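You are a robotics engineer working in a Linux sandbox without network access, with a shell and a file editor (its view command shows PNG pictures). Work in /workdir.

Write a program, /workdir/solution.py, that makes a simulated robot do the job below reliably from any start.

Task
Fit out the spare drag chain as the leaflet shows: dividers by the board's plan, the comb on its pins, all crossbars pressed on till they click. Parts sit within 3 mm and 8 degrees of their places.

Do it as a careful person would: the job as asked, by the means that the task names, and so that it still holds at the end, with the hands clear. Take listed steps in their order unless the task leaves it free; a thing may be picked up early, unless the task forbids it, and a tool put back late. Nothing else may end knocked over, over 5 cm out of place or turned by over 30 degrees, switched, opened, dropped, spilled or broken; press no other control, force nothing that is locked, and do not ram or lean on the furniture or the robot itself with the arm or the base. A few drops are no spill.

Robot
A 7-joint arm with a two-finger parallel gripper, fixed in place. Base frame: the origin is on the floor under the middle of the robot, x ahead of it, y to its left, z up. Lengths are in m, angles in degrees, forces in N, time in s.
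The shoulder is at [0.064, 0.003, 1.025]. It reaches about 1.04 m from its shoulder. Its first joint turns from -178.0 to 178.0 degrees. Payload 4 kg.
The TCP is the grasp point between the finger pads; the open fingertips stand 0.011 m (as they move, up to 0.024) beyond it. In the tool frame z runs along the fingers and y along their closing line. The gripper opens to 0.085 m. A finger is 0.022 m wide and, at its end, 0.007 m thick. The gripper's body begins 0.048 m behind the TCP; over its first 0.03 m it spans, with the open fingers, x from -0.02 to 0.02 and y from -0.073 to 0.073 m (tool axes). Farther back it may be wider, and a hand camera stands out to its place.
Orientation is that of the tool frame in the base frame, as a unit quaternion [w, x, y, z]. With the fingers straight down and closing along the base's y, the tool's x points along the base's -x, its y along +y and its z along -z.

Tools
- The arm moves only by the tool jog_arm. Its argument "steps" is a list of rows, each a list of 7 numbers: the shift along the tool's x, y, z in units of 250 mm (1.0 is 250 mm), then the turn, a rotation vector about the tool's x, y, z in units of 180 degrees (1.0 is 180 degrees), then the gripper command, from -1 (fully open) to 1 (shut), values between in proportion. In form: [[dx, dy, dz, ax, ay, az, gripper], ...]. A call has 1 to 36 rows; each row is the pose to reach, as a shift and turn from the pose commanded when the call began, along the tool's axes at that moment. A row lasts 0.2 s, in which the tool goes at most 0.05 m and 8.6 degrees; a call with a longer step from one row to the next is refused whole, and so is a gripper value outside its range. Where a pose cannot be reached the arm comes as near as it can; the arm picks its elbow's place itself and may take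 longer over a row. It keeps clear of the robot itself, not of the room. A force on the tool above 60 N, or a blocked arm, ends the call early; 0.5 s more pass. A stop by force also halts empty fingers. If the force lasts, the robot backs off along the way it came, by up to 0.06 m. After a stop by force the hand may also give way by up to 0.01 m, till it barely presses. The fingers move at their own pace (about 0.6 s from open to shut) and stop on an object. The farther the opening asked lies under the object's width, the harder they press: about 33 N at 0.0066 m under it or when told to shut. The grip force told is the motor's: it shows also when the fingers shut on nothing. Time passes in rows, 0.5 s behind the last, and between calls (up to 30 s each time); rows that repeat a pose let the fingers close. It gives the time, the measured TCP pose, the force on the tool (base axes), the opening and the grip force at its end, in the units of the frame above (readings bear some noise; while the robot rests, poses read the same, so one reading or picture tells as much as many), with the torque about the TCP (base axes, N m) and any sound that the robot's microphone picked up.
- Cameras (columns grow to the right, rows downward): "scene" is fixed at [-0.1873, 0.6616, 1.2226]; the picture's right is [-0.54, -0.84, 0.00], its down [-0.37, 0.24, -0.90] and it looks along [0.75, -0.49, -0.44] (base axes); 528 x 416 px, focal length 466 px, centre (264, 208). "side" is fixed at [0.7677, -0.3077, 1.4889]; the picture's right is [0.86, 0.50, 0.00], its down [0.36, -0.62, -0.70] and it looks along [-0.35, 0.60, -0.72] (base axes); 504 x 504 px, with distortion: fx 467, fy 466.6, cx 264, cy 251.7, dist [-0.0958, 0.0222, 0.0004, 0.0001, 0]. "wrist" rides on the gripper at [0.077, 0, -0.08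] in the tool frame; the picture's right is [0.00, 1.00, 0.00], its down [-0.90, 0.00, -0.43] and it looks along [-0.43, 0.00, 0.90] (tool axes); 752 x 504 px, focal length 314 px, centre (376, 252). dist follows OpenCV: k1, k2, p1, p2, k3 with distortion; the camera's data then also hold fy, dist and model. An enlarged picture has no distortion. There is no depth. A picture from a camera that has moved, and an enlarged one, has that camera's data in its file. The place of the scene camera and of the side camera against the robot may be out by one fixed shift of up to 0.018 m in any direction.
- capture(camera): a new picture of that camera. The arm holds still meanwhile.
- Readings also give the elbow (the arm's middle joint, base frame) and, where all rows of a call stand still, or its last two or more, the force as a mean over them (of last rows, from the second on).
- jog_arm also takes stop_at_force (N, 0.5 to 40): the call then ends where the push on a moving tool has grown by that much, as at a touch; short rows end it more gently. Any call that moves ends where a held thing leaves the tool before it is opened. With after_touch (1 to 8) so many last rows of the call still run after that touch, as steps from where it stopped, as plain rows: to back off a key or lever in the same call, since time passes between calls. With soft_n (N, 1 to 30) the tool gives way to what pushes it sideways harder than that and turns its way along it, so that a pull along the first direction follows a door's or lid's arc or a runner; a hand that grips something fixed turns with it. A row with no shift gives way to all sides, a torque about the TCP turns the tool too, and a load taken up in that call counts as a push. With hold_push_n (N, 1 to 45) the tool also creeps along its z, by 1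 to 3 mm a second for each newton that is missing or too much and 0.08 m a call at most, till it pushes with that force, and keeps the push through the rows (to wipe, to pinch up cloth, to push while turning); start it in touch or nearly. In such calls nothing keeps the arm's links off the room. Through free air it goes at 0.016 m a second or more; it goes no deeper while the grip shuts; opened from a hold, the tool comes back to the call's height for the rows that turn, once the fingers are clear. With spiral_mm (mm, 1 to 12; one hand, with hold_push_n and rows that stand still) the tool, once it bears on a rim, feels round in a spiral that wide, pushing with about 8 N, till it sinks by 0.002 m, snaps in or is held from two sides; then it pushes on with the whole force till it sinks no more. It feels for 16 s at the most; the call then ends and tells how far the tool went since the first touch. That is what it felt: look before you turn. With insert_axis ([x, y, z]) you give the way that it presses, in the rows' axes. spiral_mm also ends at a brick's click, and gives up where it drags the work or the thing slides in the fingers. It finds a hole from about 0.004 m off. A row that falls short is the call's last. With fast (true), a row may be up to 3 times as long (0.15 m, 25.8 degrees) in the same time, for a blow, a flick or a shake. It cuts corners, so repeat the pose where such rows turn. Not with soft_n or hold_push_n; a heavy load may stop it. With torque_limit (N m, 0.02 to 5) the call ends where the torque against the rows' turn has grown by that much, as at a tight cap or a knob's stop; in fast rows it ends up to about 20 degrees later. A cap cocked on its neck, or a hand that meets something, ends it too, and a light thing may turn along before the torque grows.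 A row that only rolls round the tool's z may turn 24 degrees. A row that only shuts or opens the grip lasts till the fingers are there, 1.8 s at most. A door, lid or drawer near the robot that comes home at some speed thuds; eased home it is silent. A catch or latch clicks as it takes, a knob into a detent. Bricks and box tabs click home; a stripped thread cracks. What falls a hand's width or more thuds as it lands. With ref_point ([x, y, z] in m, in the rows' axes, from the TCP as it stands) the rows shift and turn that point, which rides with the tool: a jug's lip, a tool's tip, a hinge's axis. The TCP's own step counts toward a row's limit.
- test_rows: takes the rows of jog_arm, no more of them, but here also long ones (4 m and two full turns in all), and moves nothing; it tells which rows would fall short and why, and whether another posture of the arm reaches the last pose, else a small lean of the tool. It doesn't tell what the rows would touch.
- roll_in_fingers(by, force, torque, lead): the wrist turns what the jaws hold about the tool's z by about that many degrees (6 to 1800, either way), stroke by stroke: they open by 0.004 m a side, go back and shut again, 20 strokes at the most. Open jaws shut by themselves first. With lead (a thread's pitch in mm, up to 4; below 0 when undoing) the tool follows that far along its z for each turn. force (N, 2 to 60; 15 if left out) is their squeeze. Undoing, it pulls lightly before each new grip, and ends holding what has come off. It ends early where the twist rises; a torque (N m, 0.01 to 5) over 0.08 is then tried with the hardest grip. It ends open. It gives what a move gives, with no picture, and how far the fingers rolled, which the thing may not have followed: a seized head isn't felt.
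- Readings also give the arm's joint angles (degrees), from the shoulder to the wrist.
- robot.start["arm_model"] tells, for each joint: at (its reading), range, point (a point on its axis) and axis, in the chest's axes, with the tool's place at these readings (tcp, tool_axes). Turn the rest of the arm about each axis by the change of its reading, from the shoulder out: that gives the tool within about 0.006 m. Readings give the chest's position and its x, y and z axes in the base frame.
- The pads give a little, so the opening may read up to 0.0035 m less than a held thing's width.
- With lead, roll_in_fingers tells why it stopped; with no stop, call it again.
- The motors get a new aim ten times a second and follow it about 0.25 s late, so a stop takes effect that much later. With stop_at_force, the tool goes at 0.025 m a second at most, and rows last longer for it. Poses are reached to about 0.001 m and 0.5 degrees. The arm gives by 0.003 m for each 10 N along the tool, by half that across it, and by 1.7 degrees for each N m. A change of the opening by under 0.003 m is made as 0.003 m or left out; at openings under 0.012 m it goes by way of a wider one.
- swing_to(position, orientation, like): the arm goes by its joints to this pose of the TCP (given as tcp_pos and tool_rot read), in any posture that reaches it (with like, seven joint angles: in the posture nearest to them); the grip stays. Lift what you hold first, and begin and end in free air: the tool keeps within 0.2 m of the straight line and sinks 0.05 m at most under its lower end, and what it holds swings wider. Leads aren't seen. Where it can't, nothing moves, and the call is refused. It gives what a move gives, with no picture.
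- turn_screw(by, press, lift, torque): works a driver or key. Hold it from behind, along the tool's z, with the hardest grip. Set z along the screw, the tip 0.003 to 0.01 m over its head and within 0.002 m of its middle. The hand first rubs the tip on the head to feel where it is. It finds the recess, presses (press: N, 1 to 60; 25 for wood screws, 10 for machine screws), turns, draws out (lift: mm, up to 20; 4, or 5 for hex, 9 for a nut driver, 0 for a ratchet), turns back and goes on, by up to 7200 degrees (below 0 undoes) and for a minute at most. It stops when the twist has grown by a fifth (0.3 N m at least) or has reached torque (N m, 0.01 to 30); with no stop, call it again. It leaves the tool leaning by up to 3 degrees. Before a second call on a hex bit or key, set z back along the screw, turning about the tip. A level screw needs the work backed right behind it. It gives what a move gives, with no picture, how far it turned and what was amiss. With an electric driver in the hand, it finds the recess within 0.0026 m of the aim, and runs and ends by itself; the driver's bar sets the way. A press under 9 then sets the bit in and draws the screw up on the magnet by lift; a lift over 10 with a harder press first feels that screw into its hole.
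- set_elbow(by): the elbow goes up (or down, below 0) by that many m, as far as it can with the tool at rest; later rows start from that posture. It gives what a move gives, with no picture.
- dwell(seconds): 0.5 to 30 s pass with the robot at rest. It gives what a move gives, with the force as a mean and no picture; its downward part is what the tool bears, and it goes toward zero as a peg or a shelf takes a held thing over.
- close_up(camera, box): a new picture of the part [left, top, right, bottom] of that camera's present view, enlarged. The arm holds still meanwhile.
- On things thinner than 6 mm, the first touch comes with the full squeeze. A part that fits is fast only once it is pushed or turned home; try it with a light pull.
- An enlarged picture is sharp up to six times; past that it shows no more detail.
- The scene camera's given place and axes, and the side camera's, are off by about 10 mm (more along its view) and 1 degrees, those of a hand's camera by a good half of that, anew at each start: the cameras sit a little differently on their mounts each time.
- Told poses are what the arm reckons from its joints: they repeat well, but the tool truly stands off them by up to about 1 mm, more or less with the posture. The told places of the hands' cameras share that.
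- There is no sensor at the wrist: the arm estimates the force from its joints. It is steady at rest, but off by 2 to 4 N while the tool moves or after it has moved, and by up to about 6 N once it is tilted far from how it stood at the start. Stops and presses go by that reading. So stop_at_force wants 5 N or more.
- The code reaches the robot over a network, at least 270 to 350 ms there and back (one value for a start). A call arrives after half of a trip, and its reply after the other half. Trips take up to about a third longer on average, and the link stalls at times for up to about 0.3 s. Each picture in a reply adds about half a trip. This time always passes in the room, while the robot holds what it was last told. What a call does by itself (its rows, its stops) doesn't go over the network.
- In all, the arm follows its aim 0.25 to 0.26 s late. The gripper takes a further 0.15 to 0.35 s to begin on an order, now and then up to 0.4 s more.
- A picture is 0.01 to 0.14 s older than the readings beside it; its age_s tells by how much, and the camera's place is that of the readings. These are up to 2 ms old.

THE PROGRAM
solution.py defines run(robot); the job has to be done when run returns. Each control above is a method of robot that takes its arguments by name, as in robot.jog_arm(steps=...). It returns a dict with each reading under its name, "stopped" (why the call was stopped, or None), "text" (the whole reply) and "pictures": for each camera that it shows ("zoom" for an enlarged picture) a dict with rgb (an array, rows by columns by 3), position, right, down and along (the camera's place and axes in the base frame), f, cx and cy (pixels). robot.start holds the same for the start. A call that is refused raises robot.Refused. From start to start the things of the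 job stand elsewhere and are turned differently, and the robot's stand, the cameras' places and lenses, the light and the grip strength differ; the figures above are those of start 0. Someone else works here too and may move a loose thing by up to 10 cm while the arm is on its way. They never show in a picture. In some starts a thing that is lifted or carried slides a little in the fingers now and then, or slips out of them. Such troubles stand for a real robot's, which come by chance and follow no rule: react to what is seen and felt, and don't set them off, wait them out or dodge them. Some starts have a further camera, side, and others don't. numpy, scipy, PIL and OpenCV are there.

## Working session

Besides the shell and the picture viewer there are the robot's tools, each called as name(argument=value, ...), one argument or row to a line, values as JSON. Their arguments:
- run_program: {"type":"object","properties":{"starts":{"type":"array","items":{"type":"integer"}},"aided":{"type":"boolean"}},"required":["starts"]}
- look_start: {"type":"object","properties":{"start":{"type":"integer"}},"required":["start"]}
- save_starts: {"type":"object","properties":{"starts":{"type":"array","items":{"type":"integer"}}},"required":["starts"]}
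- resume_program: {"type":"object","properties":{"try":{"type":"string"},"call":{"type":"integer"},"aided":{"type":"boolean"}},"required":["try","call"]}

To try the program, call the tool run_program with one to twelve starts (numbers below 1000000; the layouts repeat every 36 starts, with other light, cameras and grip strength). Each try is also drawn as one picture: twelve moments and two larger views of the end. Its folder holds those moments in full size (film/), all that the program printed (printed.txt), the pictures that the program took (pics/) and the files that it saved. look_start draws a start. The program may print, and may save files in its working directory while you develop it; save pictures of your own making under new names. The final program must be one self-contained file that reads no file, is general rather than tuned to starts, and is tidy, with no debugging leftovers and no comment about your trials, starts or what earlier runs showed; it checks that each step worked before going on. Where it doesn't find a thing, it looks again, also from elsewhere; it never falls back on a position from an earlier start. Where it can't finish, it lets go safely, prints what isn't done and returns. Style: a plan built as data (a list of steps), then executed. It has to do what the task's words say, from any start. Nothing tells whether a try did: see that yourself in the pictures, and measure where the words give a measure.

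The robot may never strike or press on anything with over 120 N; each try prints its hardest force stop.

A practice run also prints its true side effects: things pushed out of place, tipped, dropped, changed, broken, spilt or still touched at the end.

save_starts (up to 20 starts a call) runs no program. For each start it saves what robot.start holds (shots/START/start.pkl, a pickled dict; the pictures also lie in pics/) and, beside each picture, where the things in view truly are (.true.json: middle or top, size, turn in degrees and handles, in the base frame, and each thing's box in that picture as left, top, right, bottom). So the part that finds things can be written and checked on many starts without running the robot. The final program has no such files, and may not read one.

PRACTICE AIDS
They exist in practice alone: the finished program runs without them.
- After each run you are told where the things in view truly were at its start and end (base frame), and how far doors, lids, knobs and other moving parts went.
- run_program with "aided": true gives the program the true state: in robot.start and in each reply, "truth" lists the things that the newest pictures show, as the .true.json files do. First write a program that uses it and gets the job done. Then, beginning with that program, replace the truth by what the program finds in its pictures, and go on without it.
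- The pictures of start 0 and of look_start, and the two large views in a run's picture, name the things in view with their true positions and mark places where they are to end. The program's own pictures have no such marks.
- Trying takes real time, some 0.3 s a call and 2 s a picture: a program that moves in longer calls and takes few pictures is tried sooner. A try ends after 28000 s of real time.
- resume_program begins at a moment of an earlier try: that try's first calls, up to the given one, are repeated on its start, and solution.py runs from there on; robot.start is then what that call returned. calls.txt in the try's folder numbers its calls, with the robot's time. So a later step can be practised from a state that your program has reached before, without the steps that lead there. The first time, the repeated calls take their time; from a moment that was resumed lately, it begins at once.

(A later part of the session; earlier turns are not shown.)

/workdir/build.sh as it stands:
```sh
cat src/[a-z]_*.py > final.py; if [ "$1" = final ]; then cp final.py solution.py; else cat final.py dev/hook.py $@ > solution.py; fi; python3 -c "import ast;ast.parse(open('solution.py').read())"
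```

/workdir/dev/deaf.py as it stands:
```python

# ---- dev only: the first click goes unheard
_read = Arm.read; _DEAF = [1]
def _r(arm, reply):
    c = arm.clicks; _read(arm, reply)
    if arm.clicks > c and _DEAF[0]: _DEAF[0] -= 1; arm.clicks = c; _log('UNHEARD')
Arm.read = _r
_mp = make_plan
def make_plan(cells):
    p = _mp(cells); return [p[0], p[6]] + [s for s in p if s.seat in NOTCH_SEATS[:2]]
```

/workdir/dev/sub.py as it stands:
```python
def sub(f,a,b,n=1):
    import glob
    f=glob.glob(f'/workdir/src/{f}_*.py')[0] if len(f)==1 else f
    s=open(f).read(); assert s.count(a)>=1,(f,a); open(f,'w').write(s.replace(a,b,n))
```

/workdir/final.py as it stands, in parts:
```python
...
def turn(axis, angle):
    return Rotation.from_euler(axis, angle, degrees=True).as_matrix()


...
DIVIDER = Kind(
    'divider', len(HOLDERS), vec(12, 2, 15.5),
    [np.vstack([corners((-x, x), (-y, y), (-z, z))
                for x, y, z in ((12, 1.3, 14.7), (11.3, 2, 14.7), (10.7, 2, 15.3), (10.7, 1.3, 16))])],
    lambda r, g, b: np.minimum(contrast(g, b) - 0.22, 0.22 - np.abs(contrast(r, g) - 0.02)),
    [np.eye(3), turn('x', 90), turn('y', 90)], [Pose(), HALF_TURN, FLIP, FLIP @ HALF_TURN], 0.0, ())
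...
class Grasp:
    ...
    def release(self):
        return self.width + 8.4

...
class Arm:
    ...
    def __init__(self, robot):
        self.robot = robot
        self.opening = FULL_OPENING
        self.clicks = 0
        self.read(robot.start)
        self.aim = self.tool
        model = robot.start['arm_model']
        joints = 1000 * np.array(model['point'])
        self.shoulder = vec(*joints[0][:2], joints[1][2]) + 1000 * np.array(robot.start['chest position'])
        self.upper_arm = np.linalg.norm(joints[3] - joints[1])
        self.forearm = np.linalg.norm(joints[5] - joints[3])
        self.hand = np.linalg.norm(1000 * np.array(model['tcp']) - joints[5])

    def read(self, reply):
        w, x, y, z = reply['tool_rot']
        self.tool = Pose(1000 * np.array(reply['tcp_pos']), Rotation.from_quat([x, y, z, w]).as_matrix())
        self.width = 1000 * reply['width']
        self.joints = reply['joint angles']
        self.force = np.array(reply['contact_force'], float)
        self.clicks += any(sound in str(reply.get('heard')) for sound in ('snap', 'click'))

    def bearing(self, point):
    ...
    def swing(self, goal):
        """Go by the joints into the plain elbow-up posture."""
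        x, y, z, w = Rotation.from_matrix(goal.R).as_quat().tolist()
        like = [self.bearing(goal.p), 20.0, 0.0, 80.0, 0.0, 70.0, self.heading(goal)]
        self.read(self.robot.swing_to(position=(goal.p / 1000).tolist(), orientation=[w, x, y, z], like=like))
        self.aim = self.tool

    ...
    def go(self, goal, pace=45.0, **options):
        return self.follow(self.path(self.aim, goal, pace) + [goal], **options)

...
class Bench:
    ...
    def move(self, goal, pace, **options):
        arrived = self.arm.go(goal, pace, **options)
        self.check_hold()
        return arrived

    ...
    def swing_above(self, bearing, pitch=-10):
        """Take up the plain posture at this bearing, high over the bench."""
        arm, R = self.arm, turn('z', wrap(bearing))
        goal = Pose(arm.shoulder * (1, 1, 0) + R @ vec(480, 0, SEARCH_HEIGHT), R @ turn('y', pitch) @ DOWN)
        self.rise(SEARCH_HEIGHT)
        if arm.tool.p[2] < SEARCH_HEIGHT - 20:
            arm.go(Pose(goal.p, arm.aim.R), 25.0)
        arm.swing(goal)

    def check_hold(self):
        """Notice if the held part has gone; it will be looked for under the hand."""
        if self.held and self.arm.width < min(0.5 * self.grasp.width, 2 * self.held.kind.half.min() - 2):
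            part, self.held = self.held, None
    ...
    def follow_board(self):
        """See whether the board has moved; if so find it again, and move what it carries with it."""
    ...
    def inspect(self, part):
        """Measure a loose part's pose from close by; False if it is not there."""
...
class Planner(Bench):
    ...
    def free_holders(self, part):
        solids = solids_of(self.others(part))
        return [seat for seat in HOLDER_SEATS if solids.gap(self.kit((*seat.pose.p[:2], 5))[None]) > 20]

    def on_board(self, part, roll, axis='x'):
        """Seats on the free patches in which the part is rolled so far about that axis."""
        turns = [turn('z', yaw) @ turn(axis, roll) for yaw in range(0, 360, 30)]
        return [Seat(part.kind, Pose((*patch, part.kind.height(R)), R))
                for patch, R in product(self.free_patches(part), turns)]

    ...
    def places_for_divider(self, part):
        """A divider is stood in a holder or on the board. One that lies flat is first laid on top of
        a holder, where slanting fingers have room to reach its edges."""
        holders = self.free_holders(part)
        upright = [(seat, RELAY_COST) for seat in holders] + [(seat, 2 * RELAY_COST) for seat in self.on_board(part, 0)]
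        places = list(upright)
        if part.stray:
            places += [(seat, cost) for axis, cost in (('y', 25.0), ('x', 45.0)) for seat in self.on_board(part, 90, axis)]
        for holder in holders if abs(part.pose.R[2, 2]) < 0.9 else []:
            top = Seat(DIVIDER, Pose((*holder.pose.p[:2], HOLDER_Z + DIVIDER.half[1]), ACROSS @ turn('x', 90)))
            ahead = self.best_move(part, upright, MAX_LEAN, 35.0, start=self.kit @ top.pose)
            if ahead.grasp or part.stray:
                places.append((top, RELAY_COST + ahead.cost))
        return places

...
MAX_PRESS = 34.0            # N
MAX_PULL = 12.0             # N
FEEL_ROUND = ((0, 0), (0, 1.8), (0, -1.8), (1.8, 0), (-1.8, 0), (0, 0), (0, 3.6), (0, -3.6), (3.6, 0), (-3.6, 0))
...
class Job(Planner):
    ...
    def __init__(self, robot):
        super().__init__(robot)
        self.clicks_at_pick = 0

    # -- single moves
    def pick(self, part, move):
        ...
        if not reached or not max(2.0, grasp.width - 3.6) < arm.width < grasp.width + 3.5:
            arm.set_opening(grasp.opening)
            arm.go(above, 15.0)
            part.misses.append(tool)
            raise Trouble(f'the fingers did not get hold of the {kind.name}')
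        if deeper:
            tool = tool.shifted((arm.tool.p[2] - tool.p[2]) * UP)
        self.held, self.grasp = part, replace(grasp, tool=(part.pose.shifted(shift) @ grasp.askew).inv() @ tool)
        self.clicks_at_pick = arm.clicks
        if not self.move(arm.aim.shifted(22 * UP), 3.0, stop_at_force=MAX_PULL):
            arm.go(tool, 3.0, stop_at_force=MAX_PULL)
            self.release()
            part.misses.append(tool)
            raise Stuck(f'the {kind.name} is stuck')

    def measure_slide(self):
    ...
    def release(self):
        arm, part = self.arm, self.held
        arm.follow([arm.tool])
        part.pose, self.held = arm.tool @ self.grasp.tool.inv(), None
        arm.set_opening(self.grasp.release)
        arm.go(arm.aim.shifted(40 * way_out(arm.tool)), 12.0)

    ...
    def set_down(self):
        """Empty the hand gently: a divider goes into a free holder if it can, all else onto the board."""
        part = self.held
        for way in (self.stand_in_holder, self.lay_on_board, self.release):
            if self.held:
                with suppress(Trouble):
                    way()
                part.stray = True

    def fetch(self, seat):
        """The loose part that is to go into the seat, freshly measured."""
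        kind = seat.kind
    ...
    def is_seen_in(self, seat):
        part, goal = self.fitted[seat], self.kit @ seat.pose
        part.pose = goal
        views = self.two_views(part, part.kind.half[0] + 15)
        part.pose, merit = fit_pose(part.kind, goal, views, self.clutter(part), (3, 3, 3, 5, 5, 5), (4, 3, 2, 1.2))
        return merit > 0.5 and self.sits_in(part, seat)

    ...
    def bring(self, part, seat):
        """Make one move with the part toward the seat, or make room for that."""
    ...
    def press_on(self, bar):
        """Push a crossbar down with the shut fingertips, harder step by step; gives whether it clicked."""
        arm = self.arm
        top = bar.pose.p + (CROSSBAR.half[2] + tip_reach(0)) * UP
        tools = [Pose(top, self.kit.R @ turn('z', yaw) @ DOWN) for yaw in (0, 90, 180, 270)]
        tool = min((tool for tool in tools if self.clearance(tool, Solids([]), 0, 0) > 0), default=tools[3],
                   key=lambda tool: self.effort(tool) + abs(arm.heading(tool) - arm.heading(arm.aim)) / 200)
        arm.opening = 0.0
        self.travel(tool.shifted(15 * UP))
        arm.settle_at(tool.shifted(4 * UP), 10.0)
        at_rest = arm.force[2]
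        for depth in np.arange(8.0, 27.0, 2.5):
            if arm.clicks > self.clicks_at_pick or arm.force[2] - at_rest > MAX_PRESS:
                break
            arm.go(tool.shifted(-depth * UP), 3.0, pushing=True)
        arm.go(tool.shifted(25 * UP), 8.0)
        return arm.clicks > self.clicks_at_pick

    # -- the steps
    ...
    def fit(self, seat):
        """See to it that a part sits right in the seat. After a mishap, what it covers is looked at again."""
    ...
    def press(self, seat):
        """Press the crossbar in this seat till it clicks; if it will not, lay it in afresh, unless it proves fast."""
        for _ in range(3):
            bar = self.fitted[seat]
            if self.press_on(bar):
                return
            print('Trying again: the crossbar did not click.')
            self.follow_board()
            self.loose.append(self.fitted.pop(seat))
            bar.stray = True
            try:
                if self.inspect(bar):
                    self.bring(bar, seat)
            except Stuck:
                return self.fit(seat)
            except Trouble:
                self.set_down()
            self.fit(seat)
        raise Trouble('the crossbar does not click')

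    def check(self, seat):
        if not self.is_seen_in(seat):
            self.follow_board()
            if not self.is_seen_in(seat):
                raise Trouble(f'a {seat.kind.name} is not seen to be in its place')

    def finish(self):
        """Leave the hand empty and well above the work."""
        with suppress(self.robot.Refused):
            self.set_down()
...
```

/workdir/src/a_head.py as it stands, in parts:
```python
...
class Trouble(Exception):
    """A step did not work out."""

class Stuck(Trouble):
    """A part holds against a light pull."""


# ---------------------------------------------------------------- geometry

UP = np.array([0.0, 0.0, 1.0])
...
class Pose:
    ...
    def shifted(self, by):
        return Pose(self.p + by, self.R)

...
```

```bash
cd /workdir && for s in 24 25; do sed -n '/UNHEARD/,$p' runs/032_start$s/log.txt | sed 's/the force on the tool changed.*got//; s/\] *\[[0-9. ]*\] *|/] |/' | grep -v "ribs\|push: over" | cut -c1-170 | head -24; echo; done
```

```text
[115 257s] UNHEARD
[124 271s] labels [389.3 445.6 749.2] -45.02 [-1.2 -2.3  7.7] [-0.2   0.26 -0.13] [0.95]
[132 287s] inspect True crossbar [-109.    39.9   51.2] yaw 90.0 pitch -0.0 roll 0.0 [0.79 0.79 0.63 0.79 0.63 0.79 0.65 0.64 0.71 0.71 0.7  0.7  0.63 0.9  0.9  0.65 0.9 
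[132 287s]     grasp cost 0.6 w 16.0/32 pad 132 skew 0 lean 0/0 head -18/-18 strain 0.0/0.0 to [-109.1   40.    52.9] yaw 90.0 pitch 0.0 roll 0.0 cpu 0.2
[134 293s]     pick crossbar [0.5 0.  0.2] [ 0.  -0.  -0.2] merit 0.83  |true-est [-0.3 -1.   0.3] yaw 0 tilt 0
[140 302s]     shut 16.1 [-109.1   40.6   51.4] yaw 90.0 pitch 0.1 roll 180.0
[141 304s]   ! jog_arm stopped in row 5:   pop F [-1.2  1.3  1.9] w 0.0161 J [ 62.  54.  -2.  63.   1.  63. -19.]
[145 310s] TROUBLE the crossbar is stuck
[145 310s] STEP fit crossbar [-109.   40.   53.]
[153 326s] inspect True crossbar [-108.6   40.    52.5] yaw 90.0 pitch 0.0 roll 0.0 [0.75 0.75 0.63 0.75 0.64 0.75 0.63 0.64 0.7  0.7  0.69 0.69 0.63 0.85 0.85 0.66 0.85 
[153 326s] STEP fit crossbar [-65.  40.  53.]
[157 335s] inspect True crossbar [114.  -53.8   4.9] yaw 152.6 pitch 0.0 roll 0.0 [0.9  0.9  0.67]  |true-est [-0.5 -0.8 -0.2] yaw 63 tilt 0
[157 335s]     grasp cost 0.3 w 16.0/32 pad 198 skew 0 lean 0/0 head -114/-14 strain 0.0/0.0 to [-65.5  40.   52.9] yaw -90.0 pitch 0.0 roll 0.0 cpu 0.3
[159 342s]     pick crossbar [-0.6  0.1  0.1] [ 0.  -0.1  0. ] merit 0.98  |true-est [-1.  -0.4 -0.3] yaw 63 tilt 0
[165 351s]     shut 16.1 [114.7 -54.1   0.5] yaw -27.2 pitch -0.0 roll 179.8
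[166 354s]     picked w 16.1 J [ 56.  44.  23.  96. -23.  46. -94.]
[168 359s]     measure_slide crossbar [0.  0.  1.7] [-0.   0.1 -0. ] merit 0.79  |true-est [-0.1 -0.4 -1. ] yaw -180 tilt 0
[177 375s]     is_seen_in crossbar [ 0.  -0.2 -0.5] [-0.7  0.1  0. ] merit 0.81  |true-est [-0.1 -0.6  0.3] yaw -180 tilt 0
[177 375s] STEP press crossbar [-65.  40.  53.]
[183 387s]   ! jog_arm None  snap F [-5.4 -3.9 15.3] w 0.0 J [ 57.  52.  -5.  66.   4.  62. -17.]
[188 396s]     is_seen_in crossbar [-0.  -0.5 -0.6] [1.1 0.  0.1] merit 0.87  |true-est [0.1 0.1 0.4] yaw 0 tilt 0
[192 403s]     is_seen_in crossbar [-0.2 -0.  -1.4] [-0.1  0.  -0.1] merit 0.84  |true-est [ 0.  -0.5  0.2] yaw -180 tilt 0
[193 405s] end cpu 30

[132 301s] UNHEARD
[140 313s] labels [424.  410.  748.5] -44.96 [-0.4 -4.6  2.1] [-0.14  0.3   0.05] [1.]
[148 328s] inspect True crossbar [-108.5   40.4   50.5] yaw 90.3 pitch -0.0 roll 0.0 [0.82 0.82 0.62 0.82 0.62 0.82 0.63 0.88 0.88 0.65 0.88 0.65 0.88 0.65]  |true-est [0
[148 328s]     grasp cost 0.8 w 16.0/32 pad 110 skew 0 lean 0/0 head -13/-14 strain 0.0/0.0 to [-109.1   40.    52.9] yaw 90.0 pitch 0.0 roll 0.0 cpu 0.3
[150 334s]     pick crossbar [0.4 0.1 0.3] [ 0.   0.3 -0.1] merit 0.81  |true-est [0.5 0.8 1. ] yaw -0 tilt 0
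[156 344s]     shut 16.1 [-108.1   40.3   50.7] yaw 90.1 pitch -0.1 roll 179.5
[157 345s]   ! jog_arm stopped in row 4:   None F [-0.3 -1.  -1.1] w 0.0161 J [ 78.  57.  44.  69. -38.  69.  10.]
[161 351s] TROUBLE the crossbar is stuck
[161 351s] STEP fit crossbar [-109.   40.   53.]
[169 366s] inspect True crossbar [-108.5   40.3   51.2] yaw 90.2 pitch 0.0 roll 0.0 [0.8  0.8  0.62 0.8  0.65 0.8  0.62 0.64 0.73 0.72 0.72 0.72 0.62 0.85 0.85 0.64 0.85 
[169 366s] STEP fit crossbar [-65.  40.  53.]
[173 375s] inspect True crossbar [245.  -59.9   4.3] yaw 90.0 pitch 0.0 roll 0.0 [0.81 0.9  0.67]  |true-est [0.4 0.7 0.5] yaw -0 tilt 0
[173 375s]     grasp cost 0.3 w 16.0/32 pad 176 skew 0 lean 0/0 head 24/-9 strain 0.0/0.0 to [-65.5  40.   52.9] yaw 90.0 pitch 0.0 roll 0.0 cpu 0.3
[175 380s]     pick crossbar [ 0.2 -0.3  0.3] [ 0.   0.1 -0.1] merit 0.92  |true-est [0.  0.4 0.2] yaw -0 tilt 0
[180 388s]     shut 16.1 [245.  -59.7   1.6] yaw 90.0 pitch -0.2 roll 179.8
[181 390s]     picked w 16.1 J [ 39.  48.  30.  88. -28.  52.  46.]
[183 394s]     measure_slide crossbar [ 0.3 -0.2  0.5] [ 0.  -0.1 -0. ] merit 0.79  |true-est [0.2 0.5 0.3] yaw 1 tilt 1
[194 413s]     is_seen_in crossbar [-0.   0.  -0.7] [ 0.3 -0.  -0. ] merit 0.82  |true-est [0.6 0.9 0.6] yaw -0 tilt 0
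[194 413s] STEP press crossbar [-65.  40.  53.]
[200 424s]   ! jog_arm None  snap F [-2.9 -3.5 16.2] w 0.0 J [ 68.  52.  27.  70. -23.  63.   6.]
[205 433s]     is_seen_in crossbar [ 0.3 -0.5 -2. ] [ 1.2 -0.   0.3] merit 0.88  |true-est [-0.1  0.6  0.9] yaw -0 tilt 0
[209 440s]     is_seen_in crossbar [ 0.2 -0.3 -1.3] [ 0.4 -0.2  0. ] merit 0.81  |true-est [0.2 0.7 0.3] yaw -0 tilt 0
[210 441s] end cpu 33
```

```bash
cd /workdir && grep -h " ! " runs/0[23]*/log.txt | sed 's/.* \([a-zA-Z]*\) F \[.*/\1/' | sort | uniq -c; grep -l " pop " runs/*/log.txt; python3 - <<'E'
exec(open('dev/sub.py').read())
sub('a','''

class Stuck(Trouble):
    """A part holds against a light pull."""
''','')
sub('j','''        self.clicks_at_pick = arm.clicks
        if not self.move(arm.aim.shifted(22 * UP), 3.0, stop_at_force=MAX_PULL):
            arm.go(tool, 3.0, stop_at_force=MAX_PULL)
            self.release()
            part.misses.append(tool)
            raise Stuck(f'the {kind.name} is stuck')
''','''        self.old_clicks = arm.clicks
        if not self.move(arm.aim.shifted(22 * UP), 4.0, stop_at_force=MAX_PULL):
            arm.go(tool, 4.0, stop_at_force=9)
            self.release()
            part.misses.append(tool)
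            raise Trouble(f'the {kind.name} is stuck')
''')
sub('j','MAX_PULL = 12.0 ','MAX_PULL = 25.0 ')
sub('j','''        self.clicks_at_pick = 0
''','''        self.old_clicks = 0     # heard before the present crossbar was taken in hand
''')
sub('j',"if arm.clicks > self.clicks_at_pick or","if arm.clicks > self.old_clicks or")
sub('j','''        return arm.clicks > self.clicks_at_pick
''','''        clicked, self.old_clicks = arm.clicks > self.old_clicks, arm.clicks
        return clicked
''')
sub('j',", lay it in afresh, unless it proves fast.",", lay it in afresh.")
sub('j','''            try:
                if self.inspect(bar):
                    self.bring(bar, seat)
            except Stuck:
                return self.fit(seat)
            except Trouble:
                self.set_down()
            self.fit(seat)
''','''            with suppress(Trouble):
                if self.inspect(bar):
                    self.bring(bar, seat)
            self.set_down()
            self.fit(seat)
''')
sub('j','''    def check(self, seat):
        if not self.is_seen_in(seat):
            self.follow_board()
            if not self.is_seen_in(seat):
                raise Trouble(f'a {seat.kind.name} is not seen to be in its place')
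''','''    def check(self, seat):
        """Look at a pressed crossbar once more; if anything was heard to spring open, press it again."""
        if not self.is_seen_in(seat):
            self.follow_board()
            if not self.is_seen_in(seat):
                raise Trouble('a crossbar is not seen to be in its place')
        if self.arm.pops:
            self.press_on(self.fitted[seat])
''')
sub('g',"self.clicks = 0","self.clicks = self.pops = 0")
sub('g','''        self.clicks += any(sound in str(reply.get('heard')) for sound in ('snap', 'click'))
''','''        heard = str(reply.get('heard'))
        self.clicks += 'snap' in heard or 'click' in heard
        self.pops += 'pop' in heard
''')
E
sh build.sh dev/deaf.py
```

```text
    303 None
      1 pop
    136 snap
      1 thud
runs/032_start24/log.txt
```

run_program(
  starts=[24,25],
  aided=true,
)

```text
start 24: the program ran to its end; ended at 459 s after 224 calls; force stops 0; side effects: none; picture: runs/033_start24/film.png
truly, at the start (base frame, m): yellow divider middle [0.301, 0.661, 0.764], turned -45.0 degrees; yellow divider middle [0.265, 0.696, 0.764], turned -45.0 degrees; yellow divider middle [0.24, 0.601, 0.764], turned -45.0 degrees; yellow divider middle [0.205, 0.636, 0.764], turned -45.0 degrees; yellow divider middle [0.18, 0.541, 0.764], turned -45.0 degrees; yellow divider middle [0.145, 0.576, 0.764], turned -45.0 degrees; strain relief comb middle [0.175, 0.424, 0.759], turned 108.0 degrees; blue crossbar middle [0.595, 0.356, 0.754], turned 131.0 degrees; blue crossbar middle [0.612, 0.322, 0.754], turned -45.0 degrees; blue crossbar middle [0.628, 0.166, 0.745], turned 75.0 degrees; blue crossbar middle [0.431, 0.327, 0.754], turned 18.0 degrees; blue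 crossbar middle [0.52, 0.23, 0.754], turned -45.0 degrees; blue crossbar middle [0.491, 0.156, 0.754], turned -114.0 degrees; green hose plug middle [0.75, 0.248, 0.747], turned -45.0 degrees; chain kit board middle [0.389, 0.445, 0.748], turned -45.0 degrees; spare drag chain middle [0.417, 0.474, 0.775], turned -45.0 degrees
truly, at the end (base frame, m): yellow divider middle [0.301, 0.662, 0.764], turned -45.0 degrees; yellow divider middle [0.333, 0.544, 0.778], turned -45.0 degrees; yellow divider middle [0.241, 0.602, 0.764], turned -45.0 degrees; yellow divider middle [0.205, 0.637, 0.764], turned -45.0 degrees; yellow divider middle [0.181, 0.542, 0.764], turned -45.0 degrees; yellow divider middle [0.145, 0.577, 0.764], turned -45.0 degrees; strain relief comb middle [0.312, 0.58, 0.778], turned -45.0 degrees; blue crossbar middle [0.596, 0.357, 0.754], turned 131.0 degrees; blue crossbar middle [0.612, 0.322, 0.754], turned -45.0 degrees; blue crossbar middle [0.628, 0.166, 0.745], turned 75.0 degrees; blue crossbar middle [0.371, 0.521, 0.801], turned 135.0 degrees; blue crossbar middle [0.52, 0.23, 0.754], turned -45.0 degrees; blue crossbar middle [0.341, 0.552, 0.801], turned -45.0 degrees; spare drag chain middle [0.418, 0.475, 0.775], turned -45.0 degrees; chain kit board middle [0.389, 0.446, 0.748], turned -45.0 degrees; chain leaflet middle [0.561, 0.732, 0.873], turned -55.0 degrees
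Trying again: the crossbar did not click.
The drag chain is fitted out.

start 25: the program ran to its end; ended at 496 s after 240 calls; force stops 0; side effects: none; picture: runs/033_start25/film.png
truly, at the start (base frame, m): yellow divider middle [0.336, 0.626, 0.764], turned -45.0 degrees; yellow divider middle [0.301, 0.661, 0.764], turned -45.0 degrees; yellow divider middle [0.276, 0.566, 0.764], turned -45.0 degrees; yellow divider middle [0.24, 0.601, 0.764], turned -45.0 degrees; yellow divider middle [0.216, 0.506, 0.764], turned -45.0 degrees; yellow divider middle [0.18, 0.541, 0.764], turned -45.0 degrees; strain relief comb middle [0.342, 0.377, 0.762], turned -92.0 degrees; blue crossbar middle [0.619, 0.315, 0.754], turned -45.0 degrees; blue crossbar middle [0.647, 0.286, 0.754], turned -45.0 degrees; blue crossbar middle [0.687, 0.227, 0.753], turned 42.0 degrees; blue crossbar middle [0.426, 0.286, 0.754], turned -152.0 degrees; blue crossbar middle [0.555, 0.194, 0.754], turned -45.0 degrees; blue crossbar middle [0.583, 0.166, 0.754], turned -45.0 degrees; spare drag chain middle [0.453, 0.438, 0.775], turned -45.0 degrees; chain kit board middle [0.424, 0.41, 0.748], turned -45.0 degrees; green hose plug middle [0.786, 0.213, 0.747], turned -45.0 degrees
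truly, at the end (base frame, m): yellow divider middle [0.336, 0.626, 0.764], turned -45.0 degrees; yellow divider middle [0.368, 0.509, 0.778], turned -45.0 degrees; yellow divider middle [0.276, 0.566, 0.764], turned -45.0 degrees; yellow divider middle [0.241, 0.601, 0.764], turned -45.0 degrees; yellow divider middle [0.216, 0.506, 0.764], turned -45.0 degrees; yellow divider middle [0.181, 0.541, 0.764], turned -45.0 degrees; strain relief comb middle [0.347, 0.544, 0.778], turned -45.0 degrees; blue crossbar middle [0.619, 0.315, 0.754], turned -45.0 degrees; blue crossbar middle [0.647, 0.287, 0.754], turned -45.0 degrees; blue crossbar middle [0.687, 0.227, 0.753], turned 42.0 degrees; blue crossbar middle [0.376, 0.516, 0.801], turned -45.0 degrees; blue crossbar middle [0.407, 0.485, 0.801], turned -45.0 degrees; blue crossbar middle [0.584, 0.166, 0.754], turned -45.0 degrees; spare drag chain middle [0.453, 0.439, 0.775], turned -45.0 degrees; chain kit board middle [0.425, 0.411, 0.748], turned -45.0 degrees; chain leaflet middle [0.674, 0.653, 0.873], turned -57.0 degrees
Trying again: the crossbar did not click.
The drag chain is fitted out.
```

```bash
cd /workdir && grep -h "snap\|pop\|UNHEARD\|TROUBLE" runs/033_start2[45]/log.txt | sed 's/the force on the tool changed.*got//' | cut -c1-110; grep -h "labels" runs/033_start24/log.txt | cut -c1-100; for r in 030 031; do for d in runs/${r}_start*; do grep -h labels $d/log.txt | sed -n '2p;$p' | awk '{printf "%s %s %s %s | ", $4,$5,$6,$7}'; echo; done; done
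```

```text
[114 257s]   ! jog_arm None  snap F [-2.8 -3.9 13. ] w 0.0 J [ 63.  53.   0.  63.  -0.  64. -18.]
[114 257s] UNHEARD
[138 301s]   ! jog_arm None  pop F [-0.4  2.2 -1.8] w 0.0161 J [ 61.  58.  -2.  54.   0.  72. -17.]
[159 338s]   ! jog_arm None  snap F [-2.7 -5.6 13.8] w 0.0 J [ 63.  53.  -0.  63.   0.  64. -18.]
[192 403s]   ! jog_arm None  snap F [-5.9 -6.5 15.1] w 0.0 J [ 57.  52.  -5.  67.   4.  62. -17.]
[131 303s]   ! jog_arm None  snap F [-4.2 -3.2 16.3] w 0.0 J [ 77.  55.  40.  68. -35.  68.   9.]
[131 303s] UNHEARD
[156 349s]   ! jog_arm None  pop F [ 1.5 -0.7 -0.8] w 0.0161 J [ 74.  58.  40.  60. -35.  78.   6.]
[175 381s]   ! jog_arm None  snap F [-2.8 -3.8 16.3] w 0.0 J [ 75.  54.  36.  68. -31.  67.   6.]
[207 440s]   ! jog_arm None  snap F [-2.6 -4.  15.4] w 0.0 J [ 64.  51.  19.  70. -16.  62.   2.]
[11 38s] labels [389.6 445.8 749. ] -45.07 [-1.4 -2.4  8. ] [-0.13  0.17 -0.1 ] [0.89 0.95 0.95 0.95
[19 61s] labels [389.4 445.9 749.4] -45.02 [-1.3 -2.3  7.7] [-0.13  0.14 -0.16] [0.89 0.95 0.95 0.95
[123 270s] labels [389.5 445.6 749.2] -45.0 [-1.3 -2.3  7.7] [-0.14  0.22 -0.15] [0.95]
[389.5 444.4 749. ] | [388.8 445.5 748.7] -44.94 | 
[318.2 375.6 749.2] -44.99 | [318.2 375.6 749.2] -44.99 | 
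[425.1 339.6 749.4] -45.0 | [424. 339.4 749.5] -44.99 | 
[388.9 375.4 749.1] -45.03 | [388.9 375.4 749.1] -45.03 | 
[460.6 445. 749.2] -45.03 | [460.4 445.2 749.4] -45.03 | 
[389.4 445.9 749.1] -45.02 | [389.4 445.9 749.1] -45.02 | 
[530.1 375. 748.8] -44.97 | [530.1 375. 748.8] -44.97 | 
[425.2 269.6 748. ] | [425.2 269.6 748. ] | 
[354.1 411. 749.2] -45.03 | [354.4 411. 749.6] -45.06 | 
[460. 373.6 748. ] | [459.5 374.4 747.8] -45.08 | 
[423.9 411. 749.4] -45.04 | [424.4 410.1 749.6] -45.04 | 
[388.5 446.3 748.2] -45.02 | [388.7 446.3 748.6] -45.04 | 
[531. 375.2 749.1] -44.96 | [530.6 375.3 749.4] -44.96 | 
[494.5 409.6 748.9] -45.02 | [494.3 409.9 748.9] -45.01 | 
```

```bash
cd /workdir && sh build.sh && python3 - <<'E'
import ast,re,collections
src=open('final.py').read(); t=ast.parse(src)
uses=collections.Counter(re.findall(r'[A-Za-z_]\w*',src))
defs=set()
for n in ast.walk(t):
    if isinstance(n,(ast.FunctionDef,ast.ClassDef)): defs.add(n.name)
    if isinstance(n,ast.Name) and isinstance(n.ctx,ast.Store): defs.add(n.id)
    if isinstance(n,ast.Attribute) and isinstance(n.ctx,ast.Store): defs.add(n.attr)
    if isinstance(n,ast.alias): defs.add((n.asname or n.name))
    if isinstance(n,ast.arg): defs.add(n.arg)
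print('once:',sorted(d for d in defs if uses[d]<2))
for f in ast.walk(t):
    if isinstance(f,ast.FunctionDef):
        st={n.id for n in ast.walk(f) if isinstance(n,ast.Name) and isinstance(n.ctx,ast.Store)}|{a.arg for a in f.args.args}
        ld={n.id for n in ast.walk(f) if isinstance(n,ast.Name) and isinstance(n.ctx,ast.Load)}
        if st-ld-{'_','self'}: print(f.name,st-ld-{'_','self'})
for i,l in enumerate(src.split('\n'),1):
    if len(l)>120: print(i,len(l),l.strip()[:140])
print(len(src.split('\n')), [i for i,m in enumerate(re.finditer(r'\n{4,}',src))])
print([src[:m.start()].count('\n') for m in re.finditer(r'\n{4,}',src)], [src[:m.start()].count('\n') for m in re.finditer(r'[^\n]\n\n# ------',src)])
E
```

```text
once: ['__add__', '__call__', '__matmul__', 'run']
219 121 + [((u, u + 10, v, v + 21), 80) for u, v in ((-197, 253), (-96, 253), (2, 253), (101, 253), (-197, 121), (-97, 121))]
633 122 offsets = np.stack([u - u[row, column], v - v[row, column]], -1) @ turn('z', maps[stance, 2, row, column])[:2, :2]
1284 123 places += [(seat, cost) for axis, cost in (('y', 25.0), ('x', 45.0)) for seat in self.on_board(part, 90, axis)]
1340 123 movable += [other for seat, other in self.fitted.items() if seat.kind is DIVIDER and seat.pose.p[0] not in covered]
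1493 121 goals = [(seat, self.kit @ seat.pose @ way) for seat in self.free_holders(self.held) for way in DIVIDER.ways]
1733 []
[] []
```

```bash
cd /workdir && python3 - <<'E'
exec(open('dev/sub.py').read())
sub('b',"""    + [((u, u + 10, v, v + 21), 80) for u, v in ((-197, 253), (-96, 253), (2, 253), (101, 253), (-197, 121), (-97, 121))]
""","""    + [((u, u + 10, v, v + 21), 80) for u, v in (
        (-197, 253), (-96, 253), (2, 253), (101, 253), (-197, 121), (-97, 121))]
""")
sub('e',"""        offsets = np.stack([u - u[row, column], v - v[row, column]], -1) @ turn('z', maps[stance, 2, row, column])[:2, :2]
""","""        axes = turn('z', maps[stance, 2, row, column])[:2, :2]
        offsets = np.stack([u - u[row, column], v - v[row, column]], -1) @ axes
""")
sub('i',"""        if part.stray:
            places += [(seat, cost) for axis, cost in (('y', 25.0), ('x', 45.0)) for seat in self.on_board(part, 90, axis)]
""","""        if part.stray:
            places += [(seat, 25.0) for seat in self.on_board(part, 90, 'y')]       # on its edge
            places += [(seat, 45.0) for seat in self.on_board(part, 90, 'x')]       # flat
""")
sub('i',"""        movable += [other for seat, other in self.fitted.items() if seat.kind is DIVIDER and seat.pose.p[0] not in covered]
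""","""        movable += [self.fitted[seat] for seat in self.fitted if seat.kind is DIVIDER and seat.pose.p[0] not in covered]
""")
sub('j',"""            goals = [(seat, self.kit @ seat.pose @ way) for seat in self.free_holders(self.held) for way in DIVIDER.ways]
""","""            holders = self.free_holders(self.held)
            goals = [(seat, self.kit @ seat.pose @ way) for seat, way in product(holders, DIVIDER.ways)]
""")
sub('h',"""        arm.swing(goal)
""","""        try:
            arm.swing(goal)
        except self.robot.Refused:
            arm.go(goal, 25.0)
""")
E
sh build.sh; awk 'length>120' final.py
```

```text
(no output)
```

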